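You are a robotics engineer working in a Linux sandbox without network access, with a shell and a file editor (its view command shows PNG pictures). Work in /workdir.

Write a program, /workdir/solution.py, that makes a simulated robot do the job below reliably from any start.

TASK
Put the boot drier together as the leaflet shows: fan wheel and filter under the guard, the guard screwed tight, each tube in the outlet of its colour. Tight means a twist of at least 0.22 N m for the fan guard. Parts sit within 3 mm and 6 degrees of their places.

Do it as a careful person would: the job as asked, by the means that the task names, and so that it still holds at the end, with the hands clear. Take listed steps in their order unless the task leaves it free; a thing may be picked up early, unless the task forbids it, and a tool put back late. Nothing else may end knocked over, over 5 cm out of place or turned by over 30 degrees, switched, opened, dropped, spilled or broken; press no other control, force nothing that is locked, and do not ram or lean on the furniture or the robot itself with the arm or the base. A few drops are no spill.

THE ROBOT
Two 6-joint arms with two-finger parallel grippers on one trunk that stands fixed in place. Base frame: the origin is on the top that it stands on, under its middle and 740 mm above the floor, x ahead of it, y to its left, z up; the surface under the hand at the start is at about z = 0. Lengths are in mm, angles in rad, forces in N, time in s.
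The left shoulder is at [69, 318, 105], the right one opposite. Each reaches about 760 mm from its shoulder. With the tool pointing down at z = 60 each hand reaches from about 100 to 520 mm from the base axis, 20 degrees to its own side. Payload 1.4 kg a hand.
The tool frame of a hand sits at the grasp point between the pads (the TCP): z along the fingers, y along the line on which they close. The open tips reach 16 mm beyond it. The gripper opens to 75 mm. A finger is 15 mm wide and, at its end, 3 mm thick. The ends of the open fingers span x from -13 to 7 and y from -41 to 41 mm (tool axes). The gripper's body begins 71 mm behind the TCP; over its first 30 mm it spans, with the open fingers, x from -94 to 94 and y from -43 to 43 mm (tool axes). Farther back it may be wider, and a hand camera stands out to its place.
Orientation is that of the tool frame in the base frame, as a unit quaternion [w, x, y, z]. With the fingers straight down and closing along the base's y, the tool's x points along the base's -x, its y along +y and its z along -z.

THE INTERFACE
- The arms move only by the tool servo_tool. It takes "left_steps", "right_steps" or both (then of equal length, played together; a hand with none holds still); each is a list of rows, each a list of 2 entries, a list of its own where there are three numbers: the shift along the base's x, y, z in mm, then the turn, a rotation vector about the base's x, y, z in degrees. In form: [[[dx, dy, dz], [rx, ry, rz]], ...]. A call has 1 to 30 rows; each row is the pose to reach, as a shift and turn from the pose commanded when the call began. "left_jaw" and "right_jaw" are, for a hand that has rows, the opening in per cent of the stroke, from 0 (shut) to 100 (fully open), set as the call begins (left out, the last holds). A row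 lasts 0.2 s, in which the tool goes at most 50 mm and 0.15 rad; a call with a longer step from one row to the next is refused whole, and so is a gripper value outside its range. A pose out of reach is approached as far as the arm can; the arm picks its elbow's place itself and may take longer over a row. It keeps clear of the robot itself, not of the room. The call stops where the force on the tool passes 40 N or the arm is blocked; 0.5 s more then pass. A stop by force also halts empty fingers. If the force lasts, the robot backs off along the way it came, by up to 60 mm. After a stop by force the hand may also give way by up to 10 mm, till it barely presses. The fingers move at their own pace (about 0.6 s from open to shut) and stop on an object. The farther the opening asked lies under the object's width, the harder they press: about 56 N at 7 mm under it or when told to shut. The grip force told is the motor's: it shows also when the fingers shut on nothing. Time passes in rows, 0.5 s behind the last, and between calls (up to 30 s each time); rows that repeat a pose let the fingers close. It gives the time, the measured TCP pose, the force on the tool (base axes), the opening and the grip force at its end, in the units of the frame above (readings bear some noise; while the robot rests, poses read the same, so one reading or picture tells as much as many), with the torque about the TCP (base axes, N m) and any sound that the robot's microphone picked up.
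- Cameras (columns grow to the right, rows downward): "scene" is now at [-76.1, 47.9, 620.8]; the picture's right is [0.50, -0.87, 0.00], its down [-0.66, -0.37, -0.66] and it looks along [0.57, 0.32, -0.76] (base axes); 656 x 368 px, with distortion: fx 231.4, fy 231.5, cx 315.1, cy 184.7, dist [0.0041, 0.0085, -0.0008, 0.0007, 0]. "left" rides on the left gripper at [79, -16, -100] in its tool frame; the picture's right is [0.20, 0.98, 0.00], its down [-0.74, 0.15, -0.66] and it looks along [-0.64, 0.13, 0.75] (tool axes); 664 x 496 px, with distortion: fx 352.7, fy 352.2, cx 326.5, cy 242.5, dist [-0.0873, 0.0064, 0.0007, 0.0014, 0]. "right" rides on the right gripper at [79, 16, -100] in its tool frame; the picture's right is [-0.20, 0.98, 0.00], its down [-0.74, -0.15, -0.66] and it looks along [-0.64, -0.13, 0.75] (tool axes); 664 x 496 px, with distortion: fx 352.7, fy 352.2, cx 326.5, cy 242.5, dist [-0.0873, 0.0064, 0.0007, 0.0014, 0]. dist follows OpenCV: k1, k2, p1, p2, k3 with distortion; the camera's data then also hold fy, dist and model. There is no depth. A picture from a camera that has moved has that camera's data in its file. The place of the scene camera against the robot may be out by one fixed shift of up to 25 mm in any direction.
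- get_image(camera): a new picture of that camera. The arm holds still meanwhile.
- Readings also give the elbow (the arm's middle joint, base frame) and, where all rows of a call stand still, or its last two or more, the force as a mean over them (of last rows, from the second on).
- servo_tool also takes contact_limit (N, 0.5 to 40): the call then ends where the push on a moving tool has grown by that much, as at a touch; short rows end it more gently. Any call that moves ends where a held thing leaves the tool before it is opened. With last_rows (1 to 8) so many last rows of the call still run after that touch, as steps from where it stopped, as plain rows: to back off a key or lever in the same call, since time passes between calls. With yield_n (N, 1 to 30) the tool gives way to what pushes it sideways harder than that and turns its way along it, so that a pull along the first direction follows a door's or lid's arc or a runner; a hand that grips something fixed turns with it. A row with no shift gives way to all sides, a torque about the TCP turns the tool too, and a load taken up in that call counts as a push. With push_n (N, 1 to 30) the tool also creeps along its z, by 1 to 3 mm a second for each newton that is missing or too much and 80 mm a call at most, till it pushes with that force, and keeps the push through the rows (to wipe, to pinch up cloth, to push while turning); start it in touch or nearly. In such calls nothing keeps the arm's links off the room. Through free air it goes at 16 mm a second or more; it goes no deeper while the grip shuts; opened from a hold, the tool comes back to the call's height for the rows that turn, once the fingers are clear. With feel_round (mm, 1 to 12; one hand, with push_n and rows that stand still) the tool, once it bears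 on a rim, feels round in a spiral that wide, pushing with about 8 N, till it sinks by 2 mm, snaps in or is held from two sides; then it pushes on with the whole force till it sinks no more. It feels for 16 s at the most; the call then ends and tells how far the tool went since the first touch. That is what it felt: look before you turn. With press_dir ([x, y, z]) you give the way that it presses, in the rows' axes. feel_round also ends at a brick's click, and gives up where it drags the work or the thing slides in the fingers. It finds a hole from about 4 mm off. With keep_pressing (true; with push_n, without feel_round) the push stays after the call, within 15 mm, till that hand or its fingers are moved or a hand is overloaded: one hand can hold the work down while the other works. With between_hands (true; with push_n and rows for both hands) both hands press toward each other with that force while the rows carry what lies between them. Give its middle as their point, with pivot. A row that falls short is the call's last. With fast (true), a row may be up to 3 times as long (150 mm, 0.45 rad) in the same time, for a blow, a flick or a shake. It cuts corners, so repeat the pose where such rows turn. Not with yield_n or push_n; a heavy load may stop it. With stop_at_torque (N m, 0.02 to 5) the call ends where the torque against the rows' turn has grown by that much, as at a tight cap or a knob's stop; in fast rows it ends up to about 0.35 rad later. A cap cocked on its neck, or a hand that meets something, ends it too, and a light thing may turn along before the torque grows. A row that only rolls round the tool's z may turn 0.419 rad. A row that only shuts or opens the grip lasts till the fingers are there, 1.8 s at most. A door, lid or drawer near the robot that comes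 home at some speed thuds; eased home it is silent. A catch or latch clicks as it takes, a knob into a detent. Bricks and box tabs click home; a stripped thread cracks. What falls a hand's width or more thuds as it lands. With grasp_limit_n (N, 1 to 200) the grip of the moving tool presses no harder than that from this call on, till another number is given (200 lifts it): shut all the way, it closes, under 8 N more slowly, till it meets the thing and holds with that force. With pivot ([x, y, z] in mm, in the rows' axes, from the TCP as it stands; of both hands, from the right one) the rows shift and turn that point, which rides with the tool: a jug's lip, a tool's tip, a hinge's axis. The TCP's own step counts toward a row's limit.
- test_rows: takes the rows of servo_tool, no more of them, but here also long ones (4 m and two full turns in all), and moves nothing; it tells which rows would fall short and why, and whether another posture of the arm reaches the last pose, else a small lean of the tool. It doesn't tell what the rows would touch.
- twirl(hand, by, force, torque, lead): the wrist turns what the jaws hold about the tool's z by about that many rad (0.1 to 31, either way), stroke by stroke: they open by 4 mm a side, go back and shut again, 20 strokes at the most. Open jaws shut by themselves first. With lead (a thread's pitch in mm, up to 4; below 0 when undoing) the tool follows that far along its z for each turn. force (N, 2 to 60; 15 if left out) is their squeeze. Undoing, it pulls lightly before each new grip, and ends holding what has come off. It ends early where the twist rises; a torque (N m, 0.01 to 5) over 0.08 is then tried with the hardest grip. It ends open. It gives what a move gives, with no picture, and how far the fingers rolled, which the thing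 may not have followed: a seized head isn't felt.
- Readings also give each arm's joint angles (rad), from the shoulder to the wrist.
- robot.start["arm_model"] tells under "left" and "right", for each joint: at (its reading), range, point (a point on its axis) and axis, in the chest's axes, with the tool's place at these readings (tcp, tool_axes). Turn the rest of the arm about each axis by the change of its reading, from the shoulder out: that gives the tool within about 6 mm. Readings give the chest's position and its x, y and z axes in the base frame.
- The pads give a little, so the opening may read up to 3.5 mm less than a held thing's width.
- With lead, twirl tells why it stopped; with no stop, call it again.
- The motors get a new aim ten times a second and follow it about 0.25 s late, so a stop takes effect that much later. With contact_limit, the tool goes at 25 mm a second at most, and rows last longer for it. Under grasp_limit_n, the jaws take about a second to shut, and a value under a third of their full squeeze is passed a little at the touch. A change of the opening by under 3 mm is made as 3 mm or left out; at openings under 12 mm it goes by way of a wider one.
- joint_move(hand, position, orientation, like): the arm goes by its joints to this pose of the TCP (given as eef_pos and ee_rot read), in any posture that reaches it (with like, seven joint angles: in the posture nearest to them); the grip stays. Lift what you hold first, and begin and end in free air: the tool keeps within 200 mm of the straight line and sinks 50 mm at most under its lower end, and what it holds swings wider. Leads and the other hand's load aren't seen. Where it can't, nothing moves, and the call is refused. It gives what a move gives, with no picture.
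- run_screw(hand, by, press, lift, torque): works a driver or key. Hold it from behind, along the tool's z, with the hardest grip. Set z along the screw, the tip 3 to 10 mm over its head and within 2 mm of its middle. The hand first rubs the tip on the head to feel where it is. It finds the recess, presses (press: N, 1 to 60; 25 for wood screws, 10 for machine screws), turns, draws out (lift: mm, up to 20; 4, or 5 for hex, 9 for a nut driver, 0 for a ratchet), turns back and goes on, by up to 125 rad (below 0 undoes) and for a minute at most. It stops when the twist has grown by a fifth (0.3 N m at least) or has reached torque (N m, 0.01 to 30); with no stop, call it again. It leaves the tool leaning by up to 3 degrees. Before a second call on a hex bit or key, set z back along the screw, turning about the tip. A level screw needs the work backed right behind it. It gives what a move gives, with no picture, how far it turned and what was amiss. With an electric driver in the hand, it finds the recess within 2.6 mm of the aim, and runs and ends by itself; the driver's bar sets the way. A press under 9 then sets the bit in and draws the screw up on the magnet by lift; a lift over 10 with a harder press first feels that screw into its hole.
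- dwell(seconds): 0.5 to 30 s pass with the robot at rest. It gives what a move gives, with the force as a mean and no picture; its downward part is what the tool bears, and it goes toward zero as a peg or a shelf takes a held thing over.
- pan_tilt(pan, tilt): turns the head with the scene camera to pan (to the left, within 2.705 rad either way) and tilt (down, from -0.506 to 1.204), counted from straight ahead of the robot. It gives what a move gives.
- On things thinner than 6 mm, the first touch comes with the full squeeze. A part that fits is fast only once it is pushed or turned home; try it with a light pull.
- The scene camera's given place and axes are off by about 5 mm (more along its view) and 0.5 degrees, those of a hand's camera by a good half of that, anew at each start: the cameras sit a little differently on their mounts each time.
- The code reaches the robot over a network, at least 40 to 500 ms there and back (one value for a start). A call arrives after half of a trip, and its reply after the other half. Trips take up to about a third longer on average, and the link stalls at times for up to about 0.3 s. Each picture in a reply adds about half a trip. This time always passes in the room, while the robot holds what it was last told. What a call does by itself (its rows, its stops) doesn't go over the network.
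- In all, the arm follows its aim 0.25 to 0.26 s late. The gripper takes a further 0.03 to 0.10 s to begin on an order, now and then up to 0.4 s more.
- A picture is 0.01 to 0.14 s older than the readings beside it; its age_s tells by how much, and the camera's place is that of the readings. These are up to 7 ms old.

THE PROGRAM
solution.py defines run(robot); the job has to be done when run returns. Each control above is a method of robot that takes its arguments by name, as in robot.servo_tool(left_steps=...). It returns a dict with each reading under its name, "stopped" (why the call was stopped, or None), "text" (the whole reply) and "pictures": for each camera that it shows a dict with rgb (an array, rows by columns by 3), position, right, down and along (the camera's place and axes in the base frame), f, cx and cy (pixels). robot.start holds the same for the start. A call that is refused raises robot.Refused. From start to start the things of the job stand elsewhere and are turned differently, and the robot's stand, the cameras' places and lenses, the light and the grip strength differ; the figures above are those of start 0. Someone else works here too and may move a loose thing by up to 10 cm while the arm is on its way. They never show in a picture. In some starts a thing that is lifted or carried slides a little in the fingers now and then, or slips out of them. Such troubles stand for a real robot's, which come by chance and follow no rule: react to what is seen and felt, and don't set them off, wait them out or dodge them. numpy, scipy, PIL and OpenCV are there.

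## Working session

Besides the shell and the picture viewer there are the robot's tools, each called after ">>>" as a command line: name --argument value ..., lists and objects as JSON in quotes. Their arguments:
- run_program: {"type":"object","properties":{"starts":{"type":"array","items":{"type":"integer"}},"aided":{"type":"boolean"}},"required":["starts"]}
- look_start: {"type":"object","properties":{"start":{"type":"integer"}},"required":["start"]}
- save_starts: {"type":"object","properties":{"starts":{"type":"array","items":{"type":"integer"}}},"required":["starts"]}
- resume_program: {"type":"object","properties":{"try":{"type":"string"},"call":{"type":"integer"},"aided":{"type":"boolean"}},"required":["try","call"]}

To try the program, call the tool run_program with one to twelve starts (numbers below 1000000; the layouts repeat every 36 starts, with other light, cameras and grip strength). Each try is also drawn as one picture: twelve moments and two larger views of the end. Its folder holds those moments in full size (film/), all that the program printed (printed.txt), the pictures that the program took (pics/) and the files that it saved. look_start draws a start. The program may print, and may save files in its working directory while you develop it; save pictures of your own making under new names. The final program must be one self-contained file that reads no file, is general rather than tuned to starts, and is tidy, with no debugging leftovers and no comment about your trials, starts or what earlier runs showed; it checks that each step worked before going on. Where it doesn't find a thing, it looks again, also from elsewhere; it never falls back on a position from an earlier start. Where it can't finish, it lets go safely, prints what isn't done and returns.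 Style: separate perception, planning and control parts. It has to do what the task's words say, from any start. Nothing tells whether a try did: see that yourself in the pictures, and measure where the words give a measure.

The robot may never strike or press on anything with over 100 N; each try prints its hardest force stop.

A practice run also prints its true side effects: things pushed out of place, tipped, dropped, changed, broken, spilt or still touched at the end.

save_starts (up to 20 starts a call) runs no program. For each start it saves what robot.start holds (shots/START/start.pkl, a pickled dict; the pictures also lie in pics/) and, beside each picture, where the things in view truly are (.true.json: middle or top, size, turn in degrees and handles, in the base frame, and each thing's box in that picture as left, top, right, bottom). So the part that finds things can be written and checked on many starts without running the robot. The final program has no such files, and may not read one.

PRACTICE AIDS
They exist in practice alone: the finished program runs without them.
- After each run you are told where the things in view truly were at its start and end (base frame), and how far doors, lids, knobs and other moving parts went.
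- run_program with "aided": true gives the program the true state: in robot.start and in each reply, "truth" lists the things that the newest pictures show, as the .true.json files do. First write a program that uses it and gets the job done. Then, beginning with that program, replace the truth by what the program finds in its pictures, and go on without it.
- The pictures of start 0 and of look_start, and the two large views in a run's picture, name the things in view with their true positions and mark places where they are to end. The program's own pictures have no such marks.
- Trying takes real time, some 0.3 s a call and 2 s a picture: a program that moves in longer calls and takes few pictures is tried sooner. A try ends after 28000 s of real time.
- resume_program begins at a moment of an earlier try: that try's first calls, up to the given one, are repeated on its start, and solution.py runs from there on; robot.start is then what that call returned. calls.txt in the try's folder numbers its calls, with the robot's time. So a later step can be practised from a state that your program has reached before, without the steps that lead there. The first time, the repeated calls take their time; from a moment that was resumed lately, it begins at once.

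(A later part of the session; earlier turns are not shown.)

```bash
cd /workdir; awk '{print substr($0,1,230)}' runs/012_start0/notes.txt | grep -n "" | sed -n '/^[0-9]*:26[0-9] /,$p' | grep -v "^[0-9]*:K " | cut -d: -f2- | head -190
```

```text
260 servo 1r [ 0.8 -0.2  2.7]  t 431.80 p [502.3, 268.1, 134.9] F [-0.7, -0.6, -0.6] Tz 0.00 w 28.10 g 33.20 
261 servo 1r [ 0.8 -0.6  2.7]  t 432.70 p [502.3, 267.5, 138.0] F [-0.1, 1.0, -1.1] Tz -0.02 w 28.10 g 34.00 
262 servo 1r [ 0.8 -0.2  0.2]  t 433.70 p [502.5, 267.5, 139.8] F [-1.0, 0.8, -0.3] Tz -0.01 w 28.10 g 33.30 
263 servo 1r [ 0.6 -0.2 -1.2]  t 434.60 p [502.5, 267.6, 139.7] F [-0.2, -0.3, -1.2] Tz 0.03 w 28.10 g 33.10 
264 servo 5r [ 0.  -0.  -9.5]  t 436.40 p [506.4, 267.3, 137.4] F [0.8, 0.2, 2.4] Tz 0.00 w 28.10 g 33.40 
  after slide [-2.9  3.2 21.5] 20.50
265 servo 30r [0. 0. 0.]  t 443.10 p [507.9, 267.9, 137.7] F [2.8, 0.3, 2.2] Tz 0.00 w 28.10 g 33.40 
  after stir [-5.1  4.6 21.7]
266 servo 30r [0. 0. 0.]  t 449.90 p [507.0, 267.0, 137.4] F [-0.6, -0.3, 0.8] Tz 0.00 w 28.10 g 33.50 
  after stir [-3.5  4.2 21.5]
267 servo 7r [  1.6   0.7 -20.3]  t 452.00 p [516.9, 266.8, 137.2] F [-3.0, 0.5, 5.2] Tz 0.01 w 28.10 g 32.90 
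  after down [-13.5  15.   21. ]
268 servo 3r [ 0. -0. -6.]  t 453.40 p [519.9, 266.7, 137.0] F [-0.3, 0.3, 7.8] Tz -0.03 w 28.10 g 33.60 
  after push [-16.4  18.1  20.8]
269 servo 3r [ 0. -0. -6.]  t 454.70 p [523.7, 266.3, 136.2] F [-0.2, -0.8, 9.6] Tz 0.00 w 28.10 g 33.90 
  after push [-20.   22.2  20.1]
270 servo 3r [ 0. -0. -6.]  t 456.10 p [526.0, 267.0, 135.4] F [-1.9, -0.7, 8.3] Tz 0.01 w 28.10 g 33.90 
  after push [-23.   24.4  19.3]
271 servo 8r [18.9  0.  40.5]  t 458.40 p [526.7, 267.3, 138.0] F [-1.7, 0.2, -1.3] Tz 0.01 w 28.10 g 33.40 
  after relax [-24.   24.9  22. ]
272 servo 1r [0. 0. 0.] {'left_jaw': 58.4} t 459.60 p [526.7, 267.0, 137.9] F [0.0, -0.7, -0.3] Tz 0.01 w 43.90 g 0.00 
273 servo 4r [-15.2   1.2  27.9]  t 461.10 p [510.2, 268.6, 159.4] F [-0.3, -0.4, -1.8] Tz 0.02 w 43.90 g 0.00 
274 servo 7r [-5.5 -5.6 12.4] {'left_jaw': 100.0} t 463.30 p [504.8, 263.5, 176.0] F [-7.7, 0.4, -4.3] Tz 0.02 w 74.90 g 0.10 
275 pic left
    cam [0.6 0.3 1.1] [-0.1  0.4  0. ] blba:1.4 chpo:1.6 gltu:1.6 botu:0.3
  placed False [-24.   24.9  22. ] 8.63
== boot tube cost 0.52 tilt 45.00 h 67.83
276 servo 21r [ 99.5 307.3 -54. ] {'left_jaw': 63.73} t 469.10 p [604.1, 568.5, 114.7] F [3.9, 2.1, 0.6] Tz 0.01 w 47.90 g 0.00 
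277 pic left
    cam [ 0.1 -0.4 -0.8] [-0.   0.1 -0. ] botu:1.6
278 servo 1r [  6.4   4.4 -11.6]  t 470.70 p [610.4, 572.3, 111.0] F [-9.6, -4.4, -2.5] Tz 0.03 w 47.90 g 0.10 
279 servo 1r [ 0.7  1.5 -0.8]  t 471.70 p [611.5, 574.3, 110.3] F [-2.2, -0.7, -0.4] Tz 0.00 w 47.90 g 0.00 
280 servo 2r [ 10.4   3.9 -20.6] {'contact_limit': 15} t 473.40 p [621.4, 579.4, 89.3] F [-2.4, -1.8, -0.5] Tz 0.01 w 47.90 g 0.00 
281 pic left
    cam [-0.2  0.2  0.8] [-0.   0.1 -0. ] botu:1.8
282 servo 1r [ 1.  -0.  -1.1]  t 474.80 p [623.6, 578.5, 89.6] F [6.7, 3.7, 1.4] Tz -0.02 w 47.90 g 0.00 
283 servo 1r [-0.8  0.6 -1.3]  t 475.80 p [622.5, 580.6, 86.5] F [9.7, 3.9, 2.9] Tz 0.04 w 47.90 g 0.10 
284 servo 1r [ 0.1 -1.   1.2]  t 476.70 p [622.4, 579.6, 84.6] F [-0.3, -0.1, -0.6] Tz 0.01 w 47.90 g 0.00 
285 servo 1r [ 0.2 -0.2  2.7]  t 477.70 p [621.7, 579.8, 87.0] F [-2.1, -0.9, -1.1] Tz 0.02 w 47.90 g 0.10 
286 servo 1r [0. 0. 0.] {'grasp_limit_n': 40, 'left_jaw': 0.0} t 479.40 p [621.8, 579.2, 88.1] F [-3.6, -2.5, 0.0] Tz -0.01 w 28.80 g 37.30 
287 servo 4r [-1.4 -0.3 21.8]  t 481.00 p [620.1, 578.9, 111.5] F [-2.6, -1.8, -1.7] Tz 0.03 w 28.80 g 37.20 
288 pic left
    held True [1.8] [-0.2  0.1 -0.2] [-0.1  0.   0.1]
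    cam [0. 0. 0.] [0. 0. 0.] 
289 servo 29r [-230.6 -422.2   40.7]  t 488.20 p [390.7, 158.9, 151.0] F [3.6, -1.9, 2.0] Tz 0.05 w 28.80 g 37.20 
290 pic left
    held True [1.7] [ 0.1  0.  -0.1] [-0.   0.1  0. ]
    cam [ 0.1 -0.3 -0.6] [ 0.1 -0.1  0.1] blba:1.2[ 0.3  1.6 -0. ] fagu:1.0[ 0.3  1.6 -0. ] gltu:1.7[0.2 1.7 0.1] gltu:1.7[-0.3  2.2  1.7] botu:0.0[ 0.3  1.7 -0. ]
291 servo 1r [ 0.3  1.7 -7.6]  t 489.90 p [388.9, 158.1, 144.0] F [3.3, -0.8, 2.5] Tz -0.02 w 28.80 g 36.50 
292 servo 1r [ 2.3 -0.1  0.8]  t 490.90 p [389.5, 160.2, 143.2] F [-1.6, 0.2, 0.3] Tz 0.02 w 28.80 g 37.20 
293 servo 1r [ 2.1 -1.8  1.4]  t 491.80 p [392.4, 159.2, 144.1] F [-3.6, 1.0, -2.8] Tz 0.06 w 28.80 g 36.90 
294 servo 1r [-0.3 -1.   0.7]  t 492.80 p [392.6, 157.4, 145.3] F [1.2, -0.5, 0.7] Tz -0.02 w 28.80 g 36.50 
295 servo 1r [-0.7  0.4 -0.2]  t 493.70 p [393.0, 158.8, 145.3] F [3.0, -2.4, 1.0] Tz 0.02 w 28.80 g 36.90 
296 pic left
    held True [1.8] [-0.1 -0.1  0. ] [ 0.1 -0.1 -0.1]
    cam [ 0.2 -0.   0.5] [0.1 0.1 0. ] blba:1.3 fagu:0.9 gltu:1.7 gltu:1.7 botu:0.0
297 servo 1r [-3.4  2.8 -5.1]  t 495.40 p [390.8, 159.6, 141.2] F [1.0, -0.8, 0.8] Tz 0.05 w 28.80 g 37.10 
298 servo 1r [ 0.9 -0.9  1.2]  t 496.40 p [390.4, 158.9, 141.1] F [0.7, 0.3, -0.4] Tz 0.00 w 28.80 g 37.30 
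299 servo 1r [ 1.3 -0.4  1.3]  t 497.30 p [391.1, 159.2, 142.0] F [-1.3, 0.9, -1.4] Tz 0.03 w 28.80 g 36.40 
300 servo 1r [ 0.6 -0.6  0.5]  t 498.30 p [391.4, 157.7, 142.0] F [-3.7, 2.4, -2.3] Tz -0.03 w 28.80 g 36.70 
301 servo 1r [0.3 0.5 0.5]  t 499.20 p [392.4, 158.9, 143.8] F [-1.7, 0.2, -1.8] Tz 0.01 w 28.80 g 37.20 
302 servo 5r [ 0.  -0.  -9.1]  t 501.00 p [393.7, 157.0, 141.4] F [-0.8, -0.8, 3.2] Tz 0.02 w 28.80 g 36.70 
  after slide [-0.4  3.2 21.2] 20.50
303 servo 30r [0. 0. 0.]  t 507.70 p [394.2, 155.6, 141.3] F [-0.3, 0.2, 2.0] Tz 0.06 w 28.80 g 37.10 
  after stir [ 0.4  5.5 21. ]
304 servo 30r [0. 0. 0.]  t 514.50 p [396.0, 156.7, 141.6] F [2.1, 0.7, 2.8] Tz -0.03 w 28.80 g 36.80 
  after stir [-2.8  6.  21.3]
305 servo 7r [  1.8  -0.7 -19.9]  t 516.60 p [405.7, 153.7, 141.4] F [-1.1, 0.1, 7.3] Tz 0.07 w 28.80 g 37.20 
  after down [-9.7 20.  21.1]
306 servo 3r [ 0. -0. -6.]  t 517.90 p [409.4, 151.2, 141.1] F [-1.6, 0.9, 7.2] Tz -0.01 w 28.80 g 36.10 
  after push [-11.4  26.   20.9]
307 servo 3r [ 0. -0. -6.]  t 519.30 p [412.4, 151.0, 141.1] F [-2.1, 0.7, 7.9] Tz 0.05 w 28.80 g 36.90 
  after push [-14.   29.6  21. ]
308 servo 3r [ 0. -0. -6.]  t 520.60 p [415.6, 150.0, 141.0] F [-3.8, 1.2, 11.7] Tz 0.02 w 28.80 g 36.50 
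  after push [-16.2  34.2  21.1]
309 servo 8r [19.5 -6.7 41.7]  t 523.00 p [417.2, 150.6, 143.3] F [-1.7, -0.1, -0.9] Tz 0.01 w 28.80 g 36.40 
  after relax [-18.   35.4  23.5]
310 servo 1r [0. 0. 0.] {'left_jaw': 58.4} t 524.10 p [416.7, 150.1, 142.8] F [-0.5, -0.4, 1.3] Tz 0.03 w 43.90 g 0.10 
311 servo 4r [-15.3   7.8  26. ]  t 525.60 p [400.1, 158.4, 163.5] F [-0.4, -0.9, -0.9] Tz 0.06 w 43.90 g 0.10 
312 servo 8r [-1.1 -6.2 11.1] {'left_jaw': 100.0} t 528.00 p [398.0, 152.7, 176.8] F [-3.9, 1.9, -3.1] Tz -0.05 w 74.90 g 0.00 
313 pic left
    cam [ 0.  -0.4  0.4] [ 0.2 -0.  -0. ] blba:1.5 fagu:0.8 chpo:1.6 gltu:1.6 gltu:1.7 botu:0.1 botu:0.3
  placed False [-18.   35.4  23.5] 9.91
== glove nozzle cost 1.00 tilt 30.00 h 52.06
314 servo 18r [-150.4 -121.6  -75.2] {'left_jaw': 61.33} t 537.00 p [248.1, 30.8, 101.1] F [1.8, -2.5, 0.9] Tz 0.01 w 46.80 g 0.00 
315 pic left
    cam [-0.7 -1.1 -0.6] [-0.   0.   0.1] blba:1.2 glno:1.6[1.1 1.3 0.2] glno:1.6 bono:1.7 bono:1.6 gltu:1.7
316 servo 1r [  4.7  -2.  -13.3]  t 538.50 p [251.7, 28.5, 90.2] F [-0.2, -0.8, 1.7] Tz 0.00 w 46.80 g 0.00 
317 servo 2r [  4.5  -7.2 -23.7] {'contact_limit': 15} t 540.30 p [256.6, 20.9, 65.9] F [0.0, -1.0, -0.1] Tz -0.01 w 46.80 g 0.00 
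318 pic left
    cam [-0.4 -0.7 -0.8] [ 0.  -0.1 -0.3] blba:1.2 glno:1.1 glno:1.6 bono:1.4
319 servo 1r [1.8 0.8 0.4]  t 541.80 p [257.5, 21.9, 65.4] F [-0.7, -0.2, 1.1] Tz 0.00 w 46.80 g 0.10 
320 servo 1r [ 1.1 -0.   0.8]  t 542.80 p [258.8, 22.4, 64.7] F [-0.6, 1.1, -0.2] Tz 0.04 w 46.80 g 0.10 
321 servo 1r [ 0.1 -0.4  1.3]  t 543.80 p [259.8, 22.1, 66.2] F [-1.6, 0.7, -1.1] Tz 0.03 w 46.80 g 0.10 
322 servo 1r [-0.7 -0.1  0.1]  t 544.70 p [259.3, 21.3, 66.7] F [-1.0, 0.3, -0.2] Tz 0.00 w 46.80 g 0.10 
323 servo 1r [0. 0. 0.] {'grasp_limit_n': 40, 'left_jaw': 0.0} t 546.50 p [259.1, 21.2, 66.8] F [0.0, 0.4, 0.1] Tz -0.04 w 27.40 g 35.40 
324 servo 4r [-0.8  0.5 22.4]  t 548.00 p [258.4, 22.9, 85.9] F [0.6, -0.1, -1.4] Tz 0.00 w 27.40 g 36.00 
325 pic left
    held True [1.2999999523162842] [-1.5 -0.5 -0. ] [ 1.2 -1.8  0.1]
    cam [ 0.3  0.4 -0.3] [-0.1  0.1  0. ] blba:1.4 glno:1.6 gltu:1.7
326 servo 26r [290.3 296.1  92.1]  t 554.80 p [547.5, 316.6, 182.6] F [-4.9, -0.9, -3.3] Tz -0.02 w 27.40 g 35.90 
327 pic left
    held True [1.7] [-0.  -0.2  0. ] [ 0.1 -0.1 -0.2]
    cam [ 0.1  0.6 -1.2] [-0.5  0.1  0. ] gltu:1.7 botu:0.2
328 servo 1r [-1.  -1.7 -7.5]  t 556.30 p [547.6, 316.9, 173.3] F [5.9, 0.6, 3.5] Tz 0.03 w 27.40 g 35.60 
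329 servo 1r [ 1.3 -0.7  1.8]  t 557.20 p [548.3, 316.7, 176.9] F [-2.5, -0.5, -2.1] Tz 0.00 w 27.40 g 35.20 
330 servo 1r [ 0.4 -0.6 -1. ]  t 558.10 p [548.4, 316.5, 176.1] F [-3.7, -0.5, -2.1] Tz -0.03 w 27.40 g 35.40 
331 servo 1r [ 0.4 -0.4 -0.4]  t 559.10 p [550.1, 315.9, 176.2] F [-3.5, 0.4, -2.5] Tz -0.02 w 27.40 g 35.40 
332 servo 1r [-1.1 -0.  -0.5]  t 560.00 p [550.1, 316.4, 173.1] F [7.8, 0.5, 2.8] Tz -0.02 w 27.40 g 35.90 
333 pic left
    held True [1.5] [ 1.1 -0.1 -0.5] [-0.1  1.8 -0.5]
    cam [0.4 1.3 0.7] [ 0.1  0.  -0. ] gltu:1.6 botu:0.3
334 servo 1r [-0.2 -2.  -0.1]  t 561.50 p [550.0, 315.4, 172.4] F [0.7, -0.3, 0.0] Tz 0.01 w 27.40 g 35.30 
335 servo 1r [-0.1 -1.3  0.5]  t 562.50 p [549.7, 314.5, 172.6] F [0.9, 0.8, -1.2] Tz -0.01 w 27.40 g 35.80 
336 servo 1r [ 0.1 -0.7  0.3]  t 563.40 p [549.5, 312.2, 172.7] F [-0.3, -0.5, -0.8] Tz 0.01 w 27.40 g 35.20 
337 servo 1r [0.3 1.2 0.2]  t 564.40 p [549.0, 314.6, 172.7] F [-5.4, -1.1, -3.8] Tz 0.00 w 27.40 g 34.90 
338 servo 4r [-0.3 -0.1 -7.8]  t 565.90 p [548.8, 312.4, 163.7] F [3.5, -0.5, 1.9] Tz 0.01 w 27.40 g 35.70 
  after slide [ 1.7 -0.8  8.6] 16.00
339 servo 6r [ -1.2   1.  -16.6]  t 567.90 p [550.5, 312.7, 156.4] F [4.6, -0.2, 5.2] Tz -0.02 w 27.40 g 35.80 
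  after down [0.2 1.6 1.1]
340 servo 3r [-0.2 -0.  -6. ]  t 569.20 p [549.8, 312.9, 155.9] F [1.8, -0.3, 5.4] Tz 0.00 w 27.40 g 35.20 
  after push [0.2 1.2 0.5]
341 servo 3r [-0.2 -0.  -6. ]  t 570.60 p [549.1, 312.9, 155.5] F [2.1, -0.5, 5.9] Tz -0.01 w 27.40 g 35.70 
  after push [ 0.3  0.9 -0. ]
342 servo 3r [-0.2 -0.  -6. ]  t 571.90 p [548.4, 312.9, 154.8] F [-0.1, 0.0, 7.7] Tz 0.00 w 27.40 g 34.70 
  after push [ 0.3  0.6 -0.8]
343 servo 4r [ 0.6  0.7 20.7]  t 573.50 p [548.0, 313.1, 156.5] F [-2.7, 0.0, -1.7] Tz -0.03 w 27.40 g 35.00 
  after relax [0.3 0.2 0.9]
344 servo 1r [0. 0. 0.] {'left_jaw': 56.0} t 574.60 p [547.5, 313.5, 151.7] F [-5.1, -0.6, -3.1] Tz 0.00 w 42.50 g 0.00 
345 servo 4r [-9.9  4.1 25. ]  t 576.20 p [537.4, 317.8, 175.9] F [-2.9, 0.0, -3.2] Tz 0.06 w 42.50 g 0.00 
346 servo 6r [-46.  -16.9  30.4] {'left_jaw': 100.0} t 578.20 p [492.8, 301.3, 205.1] F [1.9, 0.0, -0.1] Tz -0.07 w 74.90 g 0.00 
347 pic left
    cam [0.7 0.2 2.1] [-0.   0.5  0. ] blba:1.6 chpo:1.7 gltu:1.6 botu:0.3 glno:1.7
  placed True [0.3 0.1 1.3] 1.71
== glove nozzle cost 0.32 tilt 20.00 h 42.58
348 servo 26r [-269.9 -337.6 -116.9] {'left_jaw': 66.67} t 585.80 p [223.3, -36.5, 90.5] F [0.3, -2.3, 1.1] Tz 0.01 w 49.70 g 0.00 
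349 pic left
    cam [-0.7 -0.9 -1.1] [ 0.  -0.1 -0.1] glno:1.6[1.6 1.  0. ] bono:1.5[ 1.5  1.1 -0. ]
350 servo 1r [  4.   -0.9 -12.9]  t 587.30 p [225.8, -37.2, 82.3] F [-1.2, 0.9, 0.4] Tz 0.02 w 49.70 g 0.10 
351 servo 2r [  1.9  -5.5 -24.4] {'contact_limit': 15} t 589.00 p [228.3, -43.3, 57.1] F [0.1, 0.7, 0.8] Tz 0.01 w 49.70 g 0.10 
352 pic left
    cam [-0.  -0.3 -0.4] [ 0.1 -0.1 -0. ] glno:1.4 bono:1.5
353 servo 1r [0. 0. 0.] {'grasp_limit_n': 40, 'left_jaw': 0.0} t 591.10 p [227.7, -43.5, 56.3] F [-0.1, 0.8, 0.3] Tz -0.01 w 30.60 g 36.90 
354 servo 5r [-0.5  0.7 24.4]  t 592.90 p [226.5, -41.8, 74.6] F [-0.3, 1.0, -1.7] Tz 0.02 w 30.60 g 36.70 
355 pic left
    held True [1.2999999523162842] [ 0.6 -0.2 -0.7] [ 0.3  1.4 -0.1]
    cam [ 0.1 -0.1 -0.3] [-0.   0.1 -0. ] bono:1.2
356 servo 18r [120.4 153.2  94. ]  t 597.90 p [346.5, 109.1, 171.8] F [0.2, -0.7, 0.2] Tz 0.02 w 30.60 g 36.70 
357 pic left
    held True [1.6] [-1.5  0.2  0.1] [-0.4 -2.9  0.1]
    cam [ 0.5 -2.2  0.7] [ 0.2  0.  -0. ] blba:1.4[ 1.6  0.7 -0. ] bono:1.5[-1.  -1.2  0. ] bono:1.5[-1.1 -1.2 -0. ] fagu:0.7[1.6 0.7 0. ] gltu:1.7[1.8 0.5 0. ] botu:0.0[1.5 0.9 0. ] botu:0.4[ 1.7  0.7 -0. ]
358 servo 1r [ 1.5  2.  -9.8]  t 599.60 p [347.0, 112.8, 163.1] F [-5.5, 2.0, -2.5] Tz 0.02 w 30.60 g 36.50 
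359 servo 1r [ 2.3 -0.7  1.3]  t 600.60 p [349.7, 111.3, 163.4] F [-3.6, 0.5, -0.5] Tz -0.03 w 30.60 g 37.10 
360 servo 1r [0.2 0.5 1. ]  t 601.50 p [350.0, 111.1, 164.7] F [-3.5, 1.5, -2.7] Tz -0.02 w 30.60 g 36.50 
361 servo 1r [-0.   0.6 -0. ]  t 602.50 p [350.2, 111.5, 164.8] F [-0.7, 0.1, -1.7] Tz 0.02 w 30.60 g 37.10 
362 servo 1r [-0.2  0.3 -0.1]  t 603.40 p [350.6, 112.3, 164.8] F [0.4, -0.8, 0.2] Tz 0.04 w 30.60 g 37.00 
363 pic left
    held True [1.7] [0. 0. 0.] [-0.  0.  0.]
    cam [ 0.1 -0.2  0.4] [ 0.1  0.1 -0. ] blba:1.4 bono:1.5 bono:1.6 fagu:0.7 chpo:1.8 gltu:1.6 botu:0.0 botu:0.4
364 servo 1r [-0.3 -0.3 -1.9]  t 605.30 p [350.6, 112.1, 164.2] F [-0.5, -0.4, 0.4] Tz 0.02 w 30.60 g 36.70 
365 servo 1r [-0.3 -0.2 -1.4]  t 606.20 p [350.0, 112.7, 161.9] F [0.8, -1.8, 1.8] Tz 0.04 w 30.60 g 36.40 
366 servo 1r [ 0.3 -0.8  0.4]  t 607.20 p [350.0, 112.6, 161.9] F [-2.0, 0.8, -2.1] Tz 0.03 w 30.60 g 36.80 
367 servo 1r [ 0.3 -0.7  0.4]  t 608.10 p [350.1, 112.7, 161.9] F [-1.4, 1.2, -1.1] Tz 0.02 w 30.60 g 37.10 
368 servo 4r [-0.1  0.1 -7.5]  t 609.70 p [351.2, 112.0, 155.5] F [-1.6, 0.3, -1.1] Tz 0.04 w 30.60 g 36.90 
  after slide [-1.   0.2 11.1] 16.00
369 servo 6r [ -1.1   1.1 -15.3]  t 611.60 p [351.4, 111.5, 145.6] F [-0.6, -0.1, 2.8] Tz -0.01 w 30.60 g 37.10 
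  after down [-1.2  1.2  1.1]
370 servo 3r [-0.1  0.1 -6. ]  t 613.00 p [350.2, 112.2, 145.6] F [1.5, -1.3, 6.2] Tz 0.02 w 30.60 g 36.80 
  after push [-0.8  0.5  0.9]
371 servo 3r [-0.1  0.1 -6. ]  t 614.30 p [349.4, 112.4, 145.2] F [-0.4, -0.7, 9.4] Tz -0.01 w 30.60 g 36.70 
  after push [-0.3  0.4  0.4]
372 servo 3r [-0.1  0.1 -6. ]  t 615.70 p [349.2, 111.7, 144.6] F [-0.3, 0.6, 12.7] Tz -0.01 w 30.60 g 37.10 
  after push [ 0.   1.2 -0.2]
373 servo 4r [-1.4 -0.6 21.2]  t 617.20 p [348.6, 111.5, 146.3] F [0.8, -1.2, 1.4] Tz -0.03 w 30.60 g 37.10 
  after relax [0.5 1.3 1.4]
374 servo 1r [0. 0. 0.] {'left_jaw': 61.33} t 618.40 p [348.8, 111.7, 146.2] F [0.8, -0.1, 1.0] Tz -0.01 w 45.70 g 0.00 
375 servo 4r [-5.9  4.1 30.7]  t 619.90 p [342.9, 116.6, 171.4] F [2.4, -1.4, 0.3] Tz -0.03 w 45.70 g 0.00 
376 servo 3r [-17.5   3.9  22.2] {'left_jaw': 100.0} t 621.30 p [325.7, 120.5, 195.5] F [-1.9, 1.3, -3.8] Tz -0.02 w 74.90 g 0.10 
377 pic left
    cam [0.6 0.3 0.7] [0.1 0.  0.2] blba:1.3 bono:1.3 bono:1.5 fagu:0.8 chpo:1.8 gltu:1.6 gltu:1.4 botu:0.1 botu:0.3 glno:1.7 glno:1.7
  placed True [-0.1 -0.   1.7] 0.18
== boot nozzle cost 0.09 tilt 20.00 h 49.64
378 servo 18r [ -28.9 -188.1  -96.6] {'left_jaw': 88.0} t 627.00 p [296.5, -68.1, 96.7] F [1.7, -1.5, 1.3] Tz 0.06 w 67.70 g 0.00 
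379 pic left
    cam [-0.2 -0.2 -1.2] [-0.1  0.1  0. ] bono:1.6 bono:0.9
!! MISHAP the boot nozzle is not where it was
Traceback (most recent call last):
  File "solution.py", line 1727, in run
    try: _run(_REC)
         ~~~~^^^^^^
```

```bash
cd /workdir; ls runs/012_start0 runs/012_start0/film; ls runs/012_start0/pics | tail -5; cat dev/replay.py; cat mont.py; ls runs
```

```text
runs/012_start0:
calls.txt
film
film.png
log.pkl
notes.txt
pics
printed.txt
solution.py

runs/012_start0/film:
00_0s.png
01_29s.png
02_51s.png
03_78s.png
04_101s.png
05_129s.png
06_152s.png
07_263s.png
08_328s.png
09_408s.png
10_508s.png
11_627s.png
405_left.png
419_left.json
419_left.png
421_left.json
421_left.png
"""replay.py RUN [calls to draw...]: re-runs a try's program (or, with 'new', the current one) on its recorded replies."""
import sys,glob,pickle,cv2,numpy as np
d=glob.glob(f'/workdir/runs/{sys.argv[1]}*')[0];args=sys.argv[2:]
src=open('/workdir/solution.py' if 'new' in args else d+'/solution.py').read()
want=[int(a) for a in args if a.isdigit()]
exec(compile(src,'solution.py','exec'));_KEEP=True
LOG=pickle.load(open(d+'/log.pkl','rb'))
PICS={c:sorted(glob.glob(f'{d}/pics/*_{c}.png'),key=lambda f:int(f.split('/')[-1].split('_')[0])) for c in('left','right','scene')}
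class Over(BaseException): pass
class Fake:
    class Refused(Exception): pass
    def __init__(s): s.n=0;s.start=s.fill(0)
    def fill(s,n):
        r=dict(LOG[n][2])
        if 'refused' in r: raise s.Refused(r['refused'])
        r['pictures']={c:dict(p,rgb=cv2.imread(PICS[c].pop(0))[...,::-1].copy()) for c,p in r['pictures'].items()};return r
    def __getattr__(s,name):
        def call(**kw):
            s.n+=1
            _SHOTS[:]=[x for x in _SHOTS if x[0] in want]
            if s.n>=len(LOG) or (want and s.n>max(want)): raise Over
            if LOG[s.n][0]!=name: print('diverged at',s.n,name,LOG[s.n][0]);raise Over
            return s.fill(s.n)
        return call
_ai=Assembly.__init__
def _a(s,r):
    global A;A=s;_ai(s,r)
Assembly.__init__=_a
try: run(Fake())
except Over: pass
if 'notes' in args: print('\n'.join(n[:250] for n in _NOTES[-14:]))
ims=[]
for n,v,pcs in _SHOTS:
    if n in want:
        k=1.25;im=cv2.resize((255*(v.rgb/255.)**.65).astype(np.uint8),None,fx=k,fy=k,interpolation=cv2.INTER_CUBIC)
        for u in (Outline(v,v.frame,pcs,pcs).pixels+.5)*k-.5: cv2.circle(im,tuple(np.round(u*8).astype(int).tolist()),5,(255,0,255),-1,cv2.LINE_AA,3)
        im=im[::-1,::-1][100:,60:-60].copy();cv2.putText(im,str(n),(5,25),0,.8,(0,255,0),2);ims.append(im)
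if ims:
    c=min(len(ims),2 if len(ims)<5 else 3)
    while len(ims)%c: ims.append(ims[0]*0)
    cv2.imwrite('/workdir/pics/a.png',np.vstack([np.hstack(ims[i:i+c]) for i in range(0,len(ims),c)])[...,::-1])
if 'zoom' in args:
    ims=[]
    for n,v,pcs in _SHOTS:
        if n in want:
            c=v.project(apply(v.frame@inverse(A.hand.arm.mount),(0,0,20)));S=640;k=S/190;M=np.array([[k,0,S/2-k*c[0]],[0,k,S/2-k*c[1]]])
            im=cv2.warpAffine((255*(v.rgb/255.)**.65).astype(np.uint8),M,(S,S),flags=cv2.INTER_CUBIC)
            for u in Outline(v,v.frame,pcs,pcs).pixels@M[:,:2].T+M[:,2]: cv2.circle(im,tuple(np.round(u*8).astype(int).tolist()),9,(0,255,255),-1,cv2.LINE_AA,3)
            im=im[::-1,::-1].copy();cv2.putText(im,str(n),(5,25),0,.8,(0,255,0),2);ims.append(im)
    c=min(3,len(ims))
    while len(ims)%c: ims.append(ims[0]*0)
    cv2.imwrite('/workdir/pics/a.png',np.vstack([np.hstack(ims[i:i+c]) for i in range(0,len(ims),c)])[...,::-1])
import sys,cv2,numpy as np
# mont.py out cols scale rot180 files...
out,cols,sc,rot=sys.argv[1],int(sys.argv[2]),float(sys.argv[3]),int(sys.argv[4])
ims=[]
for f in sys.argv[5:]:
    im=cv2.imread(f)
    if rot and im.shape[0]>400: im=im[::-1,::-1]
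    c=np.zeros((496,664,3),np.uint8); c[:min(496,im.shape[0]),:min(664,im.shape[1])]=im[:496,:664]
    c=cv2.resize(c,None,fx=sc,fy=sc,interpolation=cv2.INTER_CUBIC if sc>1 else cv2.INTER_AREA)
    cv2.putText(c,f.split('/')[-1][:-4],(4,14),0,0.5,(0,255,0),1)
    ims.append(c)
while len(ims)%cols: ims.append(ims[0]*0)
cv2.imwrite(out,np.vstack([np.hstack(ims[i:i+cols]) for i in range(0,len(ims),cols)]))
002_start1
004_start4
005_start4
006_start21
007_start0
008_start0
009_start0
009_start1
010_start0
011_start0
012_start0
```

```bash
cd /workdir; awk '{print substr($0,1,230)}' runs/012_start0/notes.txt | sed -n '/^23[6-9] /,/^264 /p' | head -60; time python dev/replay.py 012 259 275 296 379
```

```text
236 servo 6r [-5.1 -4.8 10.7] {'left_jaw': 100.0} t 399.50 p [333.9, 114.8, 143.7] F [-3.6, 2.9, -2.5] Tz -0.06 w 74.90 g 0.30 
237 pic left
    cam [ 0.6 -0.4  0.8] [ 0.1  0.1 -0. ] blba:1.3 glno:1.4 glno:1.0 bono:1.5 bono:1.6 fagu:0.5 chpo:1.6 gltu:1.4[-1.7  0.7 -2.4]
  placed True [ 0.2 -0.4 -1.1] 1.34
== boot tube cost 0.38 tilt 40.00 h 68.06
238 servo 25r [265.8 392.7 -23. ] {'left_jaw': 63.73} t 406.60 p [600.4, 505.0, 116.0] F [4.3, 0.8, 1.0] Tz 0.00 w 47.50 g 0.10 
239 pic left
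    cam [ 0.2  0.1 -0.3] [ 0.1  0.1 -0. ] botu:1.8 botu:1.8
240 servo 1r [  5.9   0.7 -12.3]  t 408.10 p [606.5, 504.6, 114.7] F [6.3, 2.6, 2.0] Tz -0.05 w 47.50 g 0.20 
241 servo 1r [ 0.1  1.6 -4.7]  t 409.00 p [606.7, 507.4, 108.0] F [0.0, -0.2, 1.1] Tz 0.02 w 47.50 g 0.00 
242 servo 2r [ 10.5   1.4 -17.5] {'contact_limit': 15} t 410.60 p [615.6, 509.9, 88.0] F [-5.1, -2.9, -1.6] Tz 0.01 w 47.50 g 0.00 
243 pic left
    cam [-0.4  0.6  0.3] [0.  0.1 0. ] botu:1.8 botu:1.8
244 servo 1r [ 1.7 -0.9 -1.2]  t 412.00 p [616.8, 508.3, 86.7] F [-4.3, -1.5, -1.5] Tz -0.01 w 47.50 g 0.00 
245 servo 1r [ 0.7  0.3 -0.2]  t 413.00 p [618.5, 510.1, 86.9] F [-3.2, -1.0, -0.5] Tz 0.02 w 47.50 g 0.00 
246 servo 1r [-0.7 -1.1 -0.3]  t 413.90 p [618.6, 509.4, 84.2] F [1.5, 0.5, 0.9] Tz -0.03 w 47.50 g 0.00 
247 servo 1r [-0.7 -0.5  1.8]  t 414.90 p [618.4, 508.9, 84.1] F [0.0, 0.3, -0.1] Tz -0.01 w 47.50 g 0.10 
248 servo 1r [0. 0. 0.] {'grasp_limit_n': 40, 'left_jaw': 0.0} t 416.90 p [617.8, 509.1, 84.2] F [-1.5, 0.4, 0.4] Tz -0.02 w 28.10 g 33.60 
249 servo 4r [-0.8  1.2 21.4]  t 418.50 p [617.4, 509.5, 109.1] F [-3.3, -2.8, -1.7] Tz -0.02 w 28.10 g 33.10 
250 pic left
    held True [1.8] [-0.9  0.1 -0.1] [-0.1 -0.5  0. ]
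    cam [-0.2  0.1  0.1] [0. 0. 0.] botu:1.7
251 servo 20r [-112.9 -241.1   40.5]  t 423.90 p [504.0, 268.5, 144.3] F [2.2, -0.1, 0.8] Tz 0.00 w 28.10 g 32.70 
252 pic left
    held True [1.8] [ 0. -0.  0.] [ 0.  0. -0.]
    cam [1.4 0.6 0.3] [-0.   0.2  0. ] blba:1.1 botu:1.7 chpo:1.7 gltu:1.7
253 servo 1r [-1.9 -0.4 -7.9]  t 425.40 p [502.2, 268.5, 137.6] F [3.4, 1.3, 1.5] Tz -0.03 w 28.10 g 33.20 
254 servo 1r [ 1.2 -1.1  2.4]  t 426.40 p [501.9, 267.9, 138.0] F [-1.1, 0.1, -1.1] Tz -0.02 w 28.10 g 32.80 
255 servo 1r [ 1.6 -0.6  2. ]  t 427.30 p [503.4, 266.9, 142.3] F [-0.3, -0.3, 0.0] Tz -0.03 w 28.10 g 33.70 
256 servo 1r [ 0.1  0.3 -1.4]  t 428.30 p [503.5, 267.2, 142.1] F [-0.7, -1.1, -1.5] Tz -0.02 w 28.10 g 33.60 
257 servo 1r [ 0.   0.1 -1.2]  t 429.20 p [503.7, 267.1, 142.1] F [1.2, 0.0, 0.9] Tz 0.03 w 28.10 g 33.10 
258 pic left
    held True [1.8] [-0.1  0.   0. ] [-0.  -0.1 -0. ]
    cam [0.4 0.  0.4] [-0.  0. -0.] blba:1.1 botu:1.2 chpo:1.6 gltu:1.7
259 servo 1r [-3.2  1.5 -4.2]  t 430.80 p [502.3, 267.6, 134.8] F [3.6, 0.4, 2.0] Tz 0.04 w 28.10 g 33.10 
260 servo 1r [ 0.8 -0.2  2.7]  t 431.80 p [502.3, 268.1, 134.9] F [-0.7, -0.6, -0.6] Tz 0.00 w 28.10 g 33.20 
261 servo 1r [ 0.8 -0.6  2.7]  t 432.70 p [502.3, 267.5, 138.0] F [-0.1, 1.0, -1.1] Tz -0.02 w 28.10 g 34.00 
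262 servo 1r [ 0.8 -0.2  0.2]  t 433.70 p [502.5, 267.5, 139.8] F [-1.0, 0.8, -0.3] Tz -0.01 w 28.10 g 33.30 
263 servo 1r [ 0.6 -0.2 -1.2]  t 434.60 p [502.5, 267.6, 139.7] F [-0.2, -0.3, -1.2] Tz 0.03 w 28.10 g 33.10 
264 servo 5r [ 0.  -0.  -9.5]  t 436.40 p [506.4, 267.3, 137.4] F [0.8, 0.2, 2.4] Tz 0.00 w 28.10 g 33.40 
e 1671, in run
    self.fit([Seat(GLOVE_NOZZLE if seat.kind is GLOVE_TUBE else BOOT_NOZZLE, seat.part, (0, 0),
    ~~~~~~~~^^^^^^^^^^^^^^^^^^^^^^^^^^^^^^^^^^^^^^^^^^^^^^^^^^^^^^^^^^^^^^^^^^^^^^^^^^^^^^^^^^^
                   seat.kind.height, seat.kind.height - 16) for seat in outlets])
                   ^^^^^^^^^^^^^^^^^^^^^^^^^^^^^^^^^^^^^^^^^^^^^^^^^^^^^^^^^^^^^^
  File "solution.py", line 1654, in fit
    self.pick(grasp)
    ~~~~~~~~~^^^^^^^
  File "solution.py", line 1578, in pick
    raise Mishap(f"the {part.kind.name} is not where it was")
Mishap: the boot nozzle is not where it was

calls 380 mishaps ['the boot nozzle is not where it was']
real	0m36.081s
user	0m48.018s
sys	0m0.969s
```

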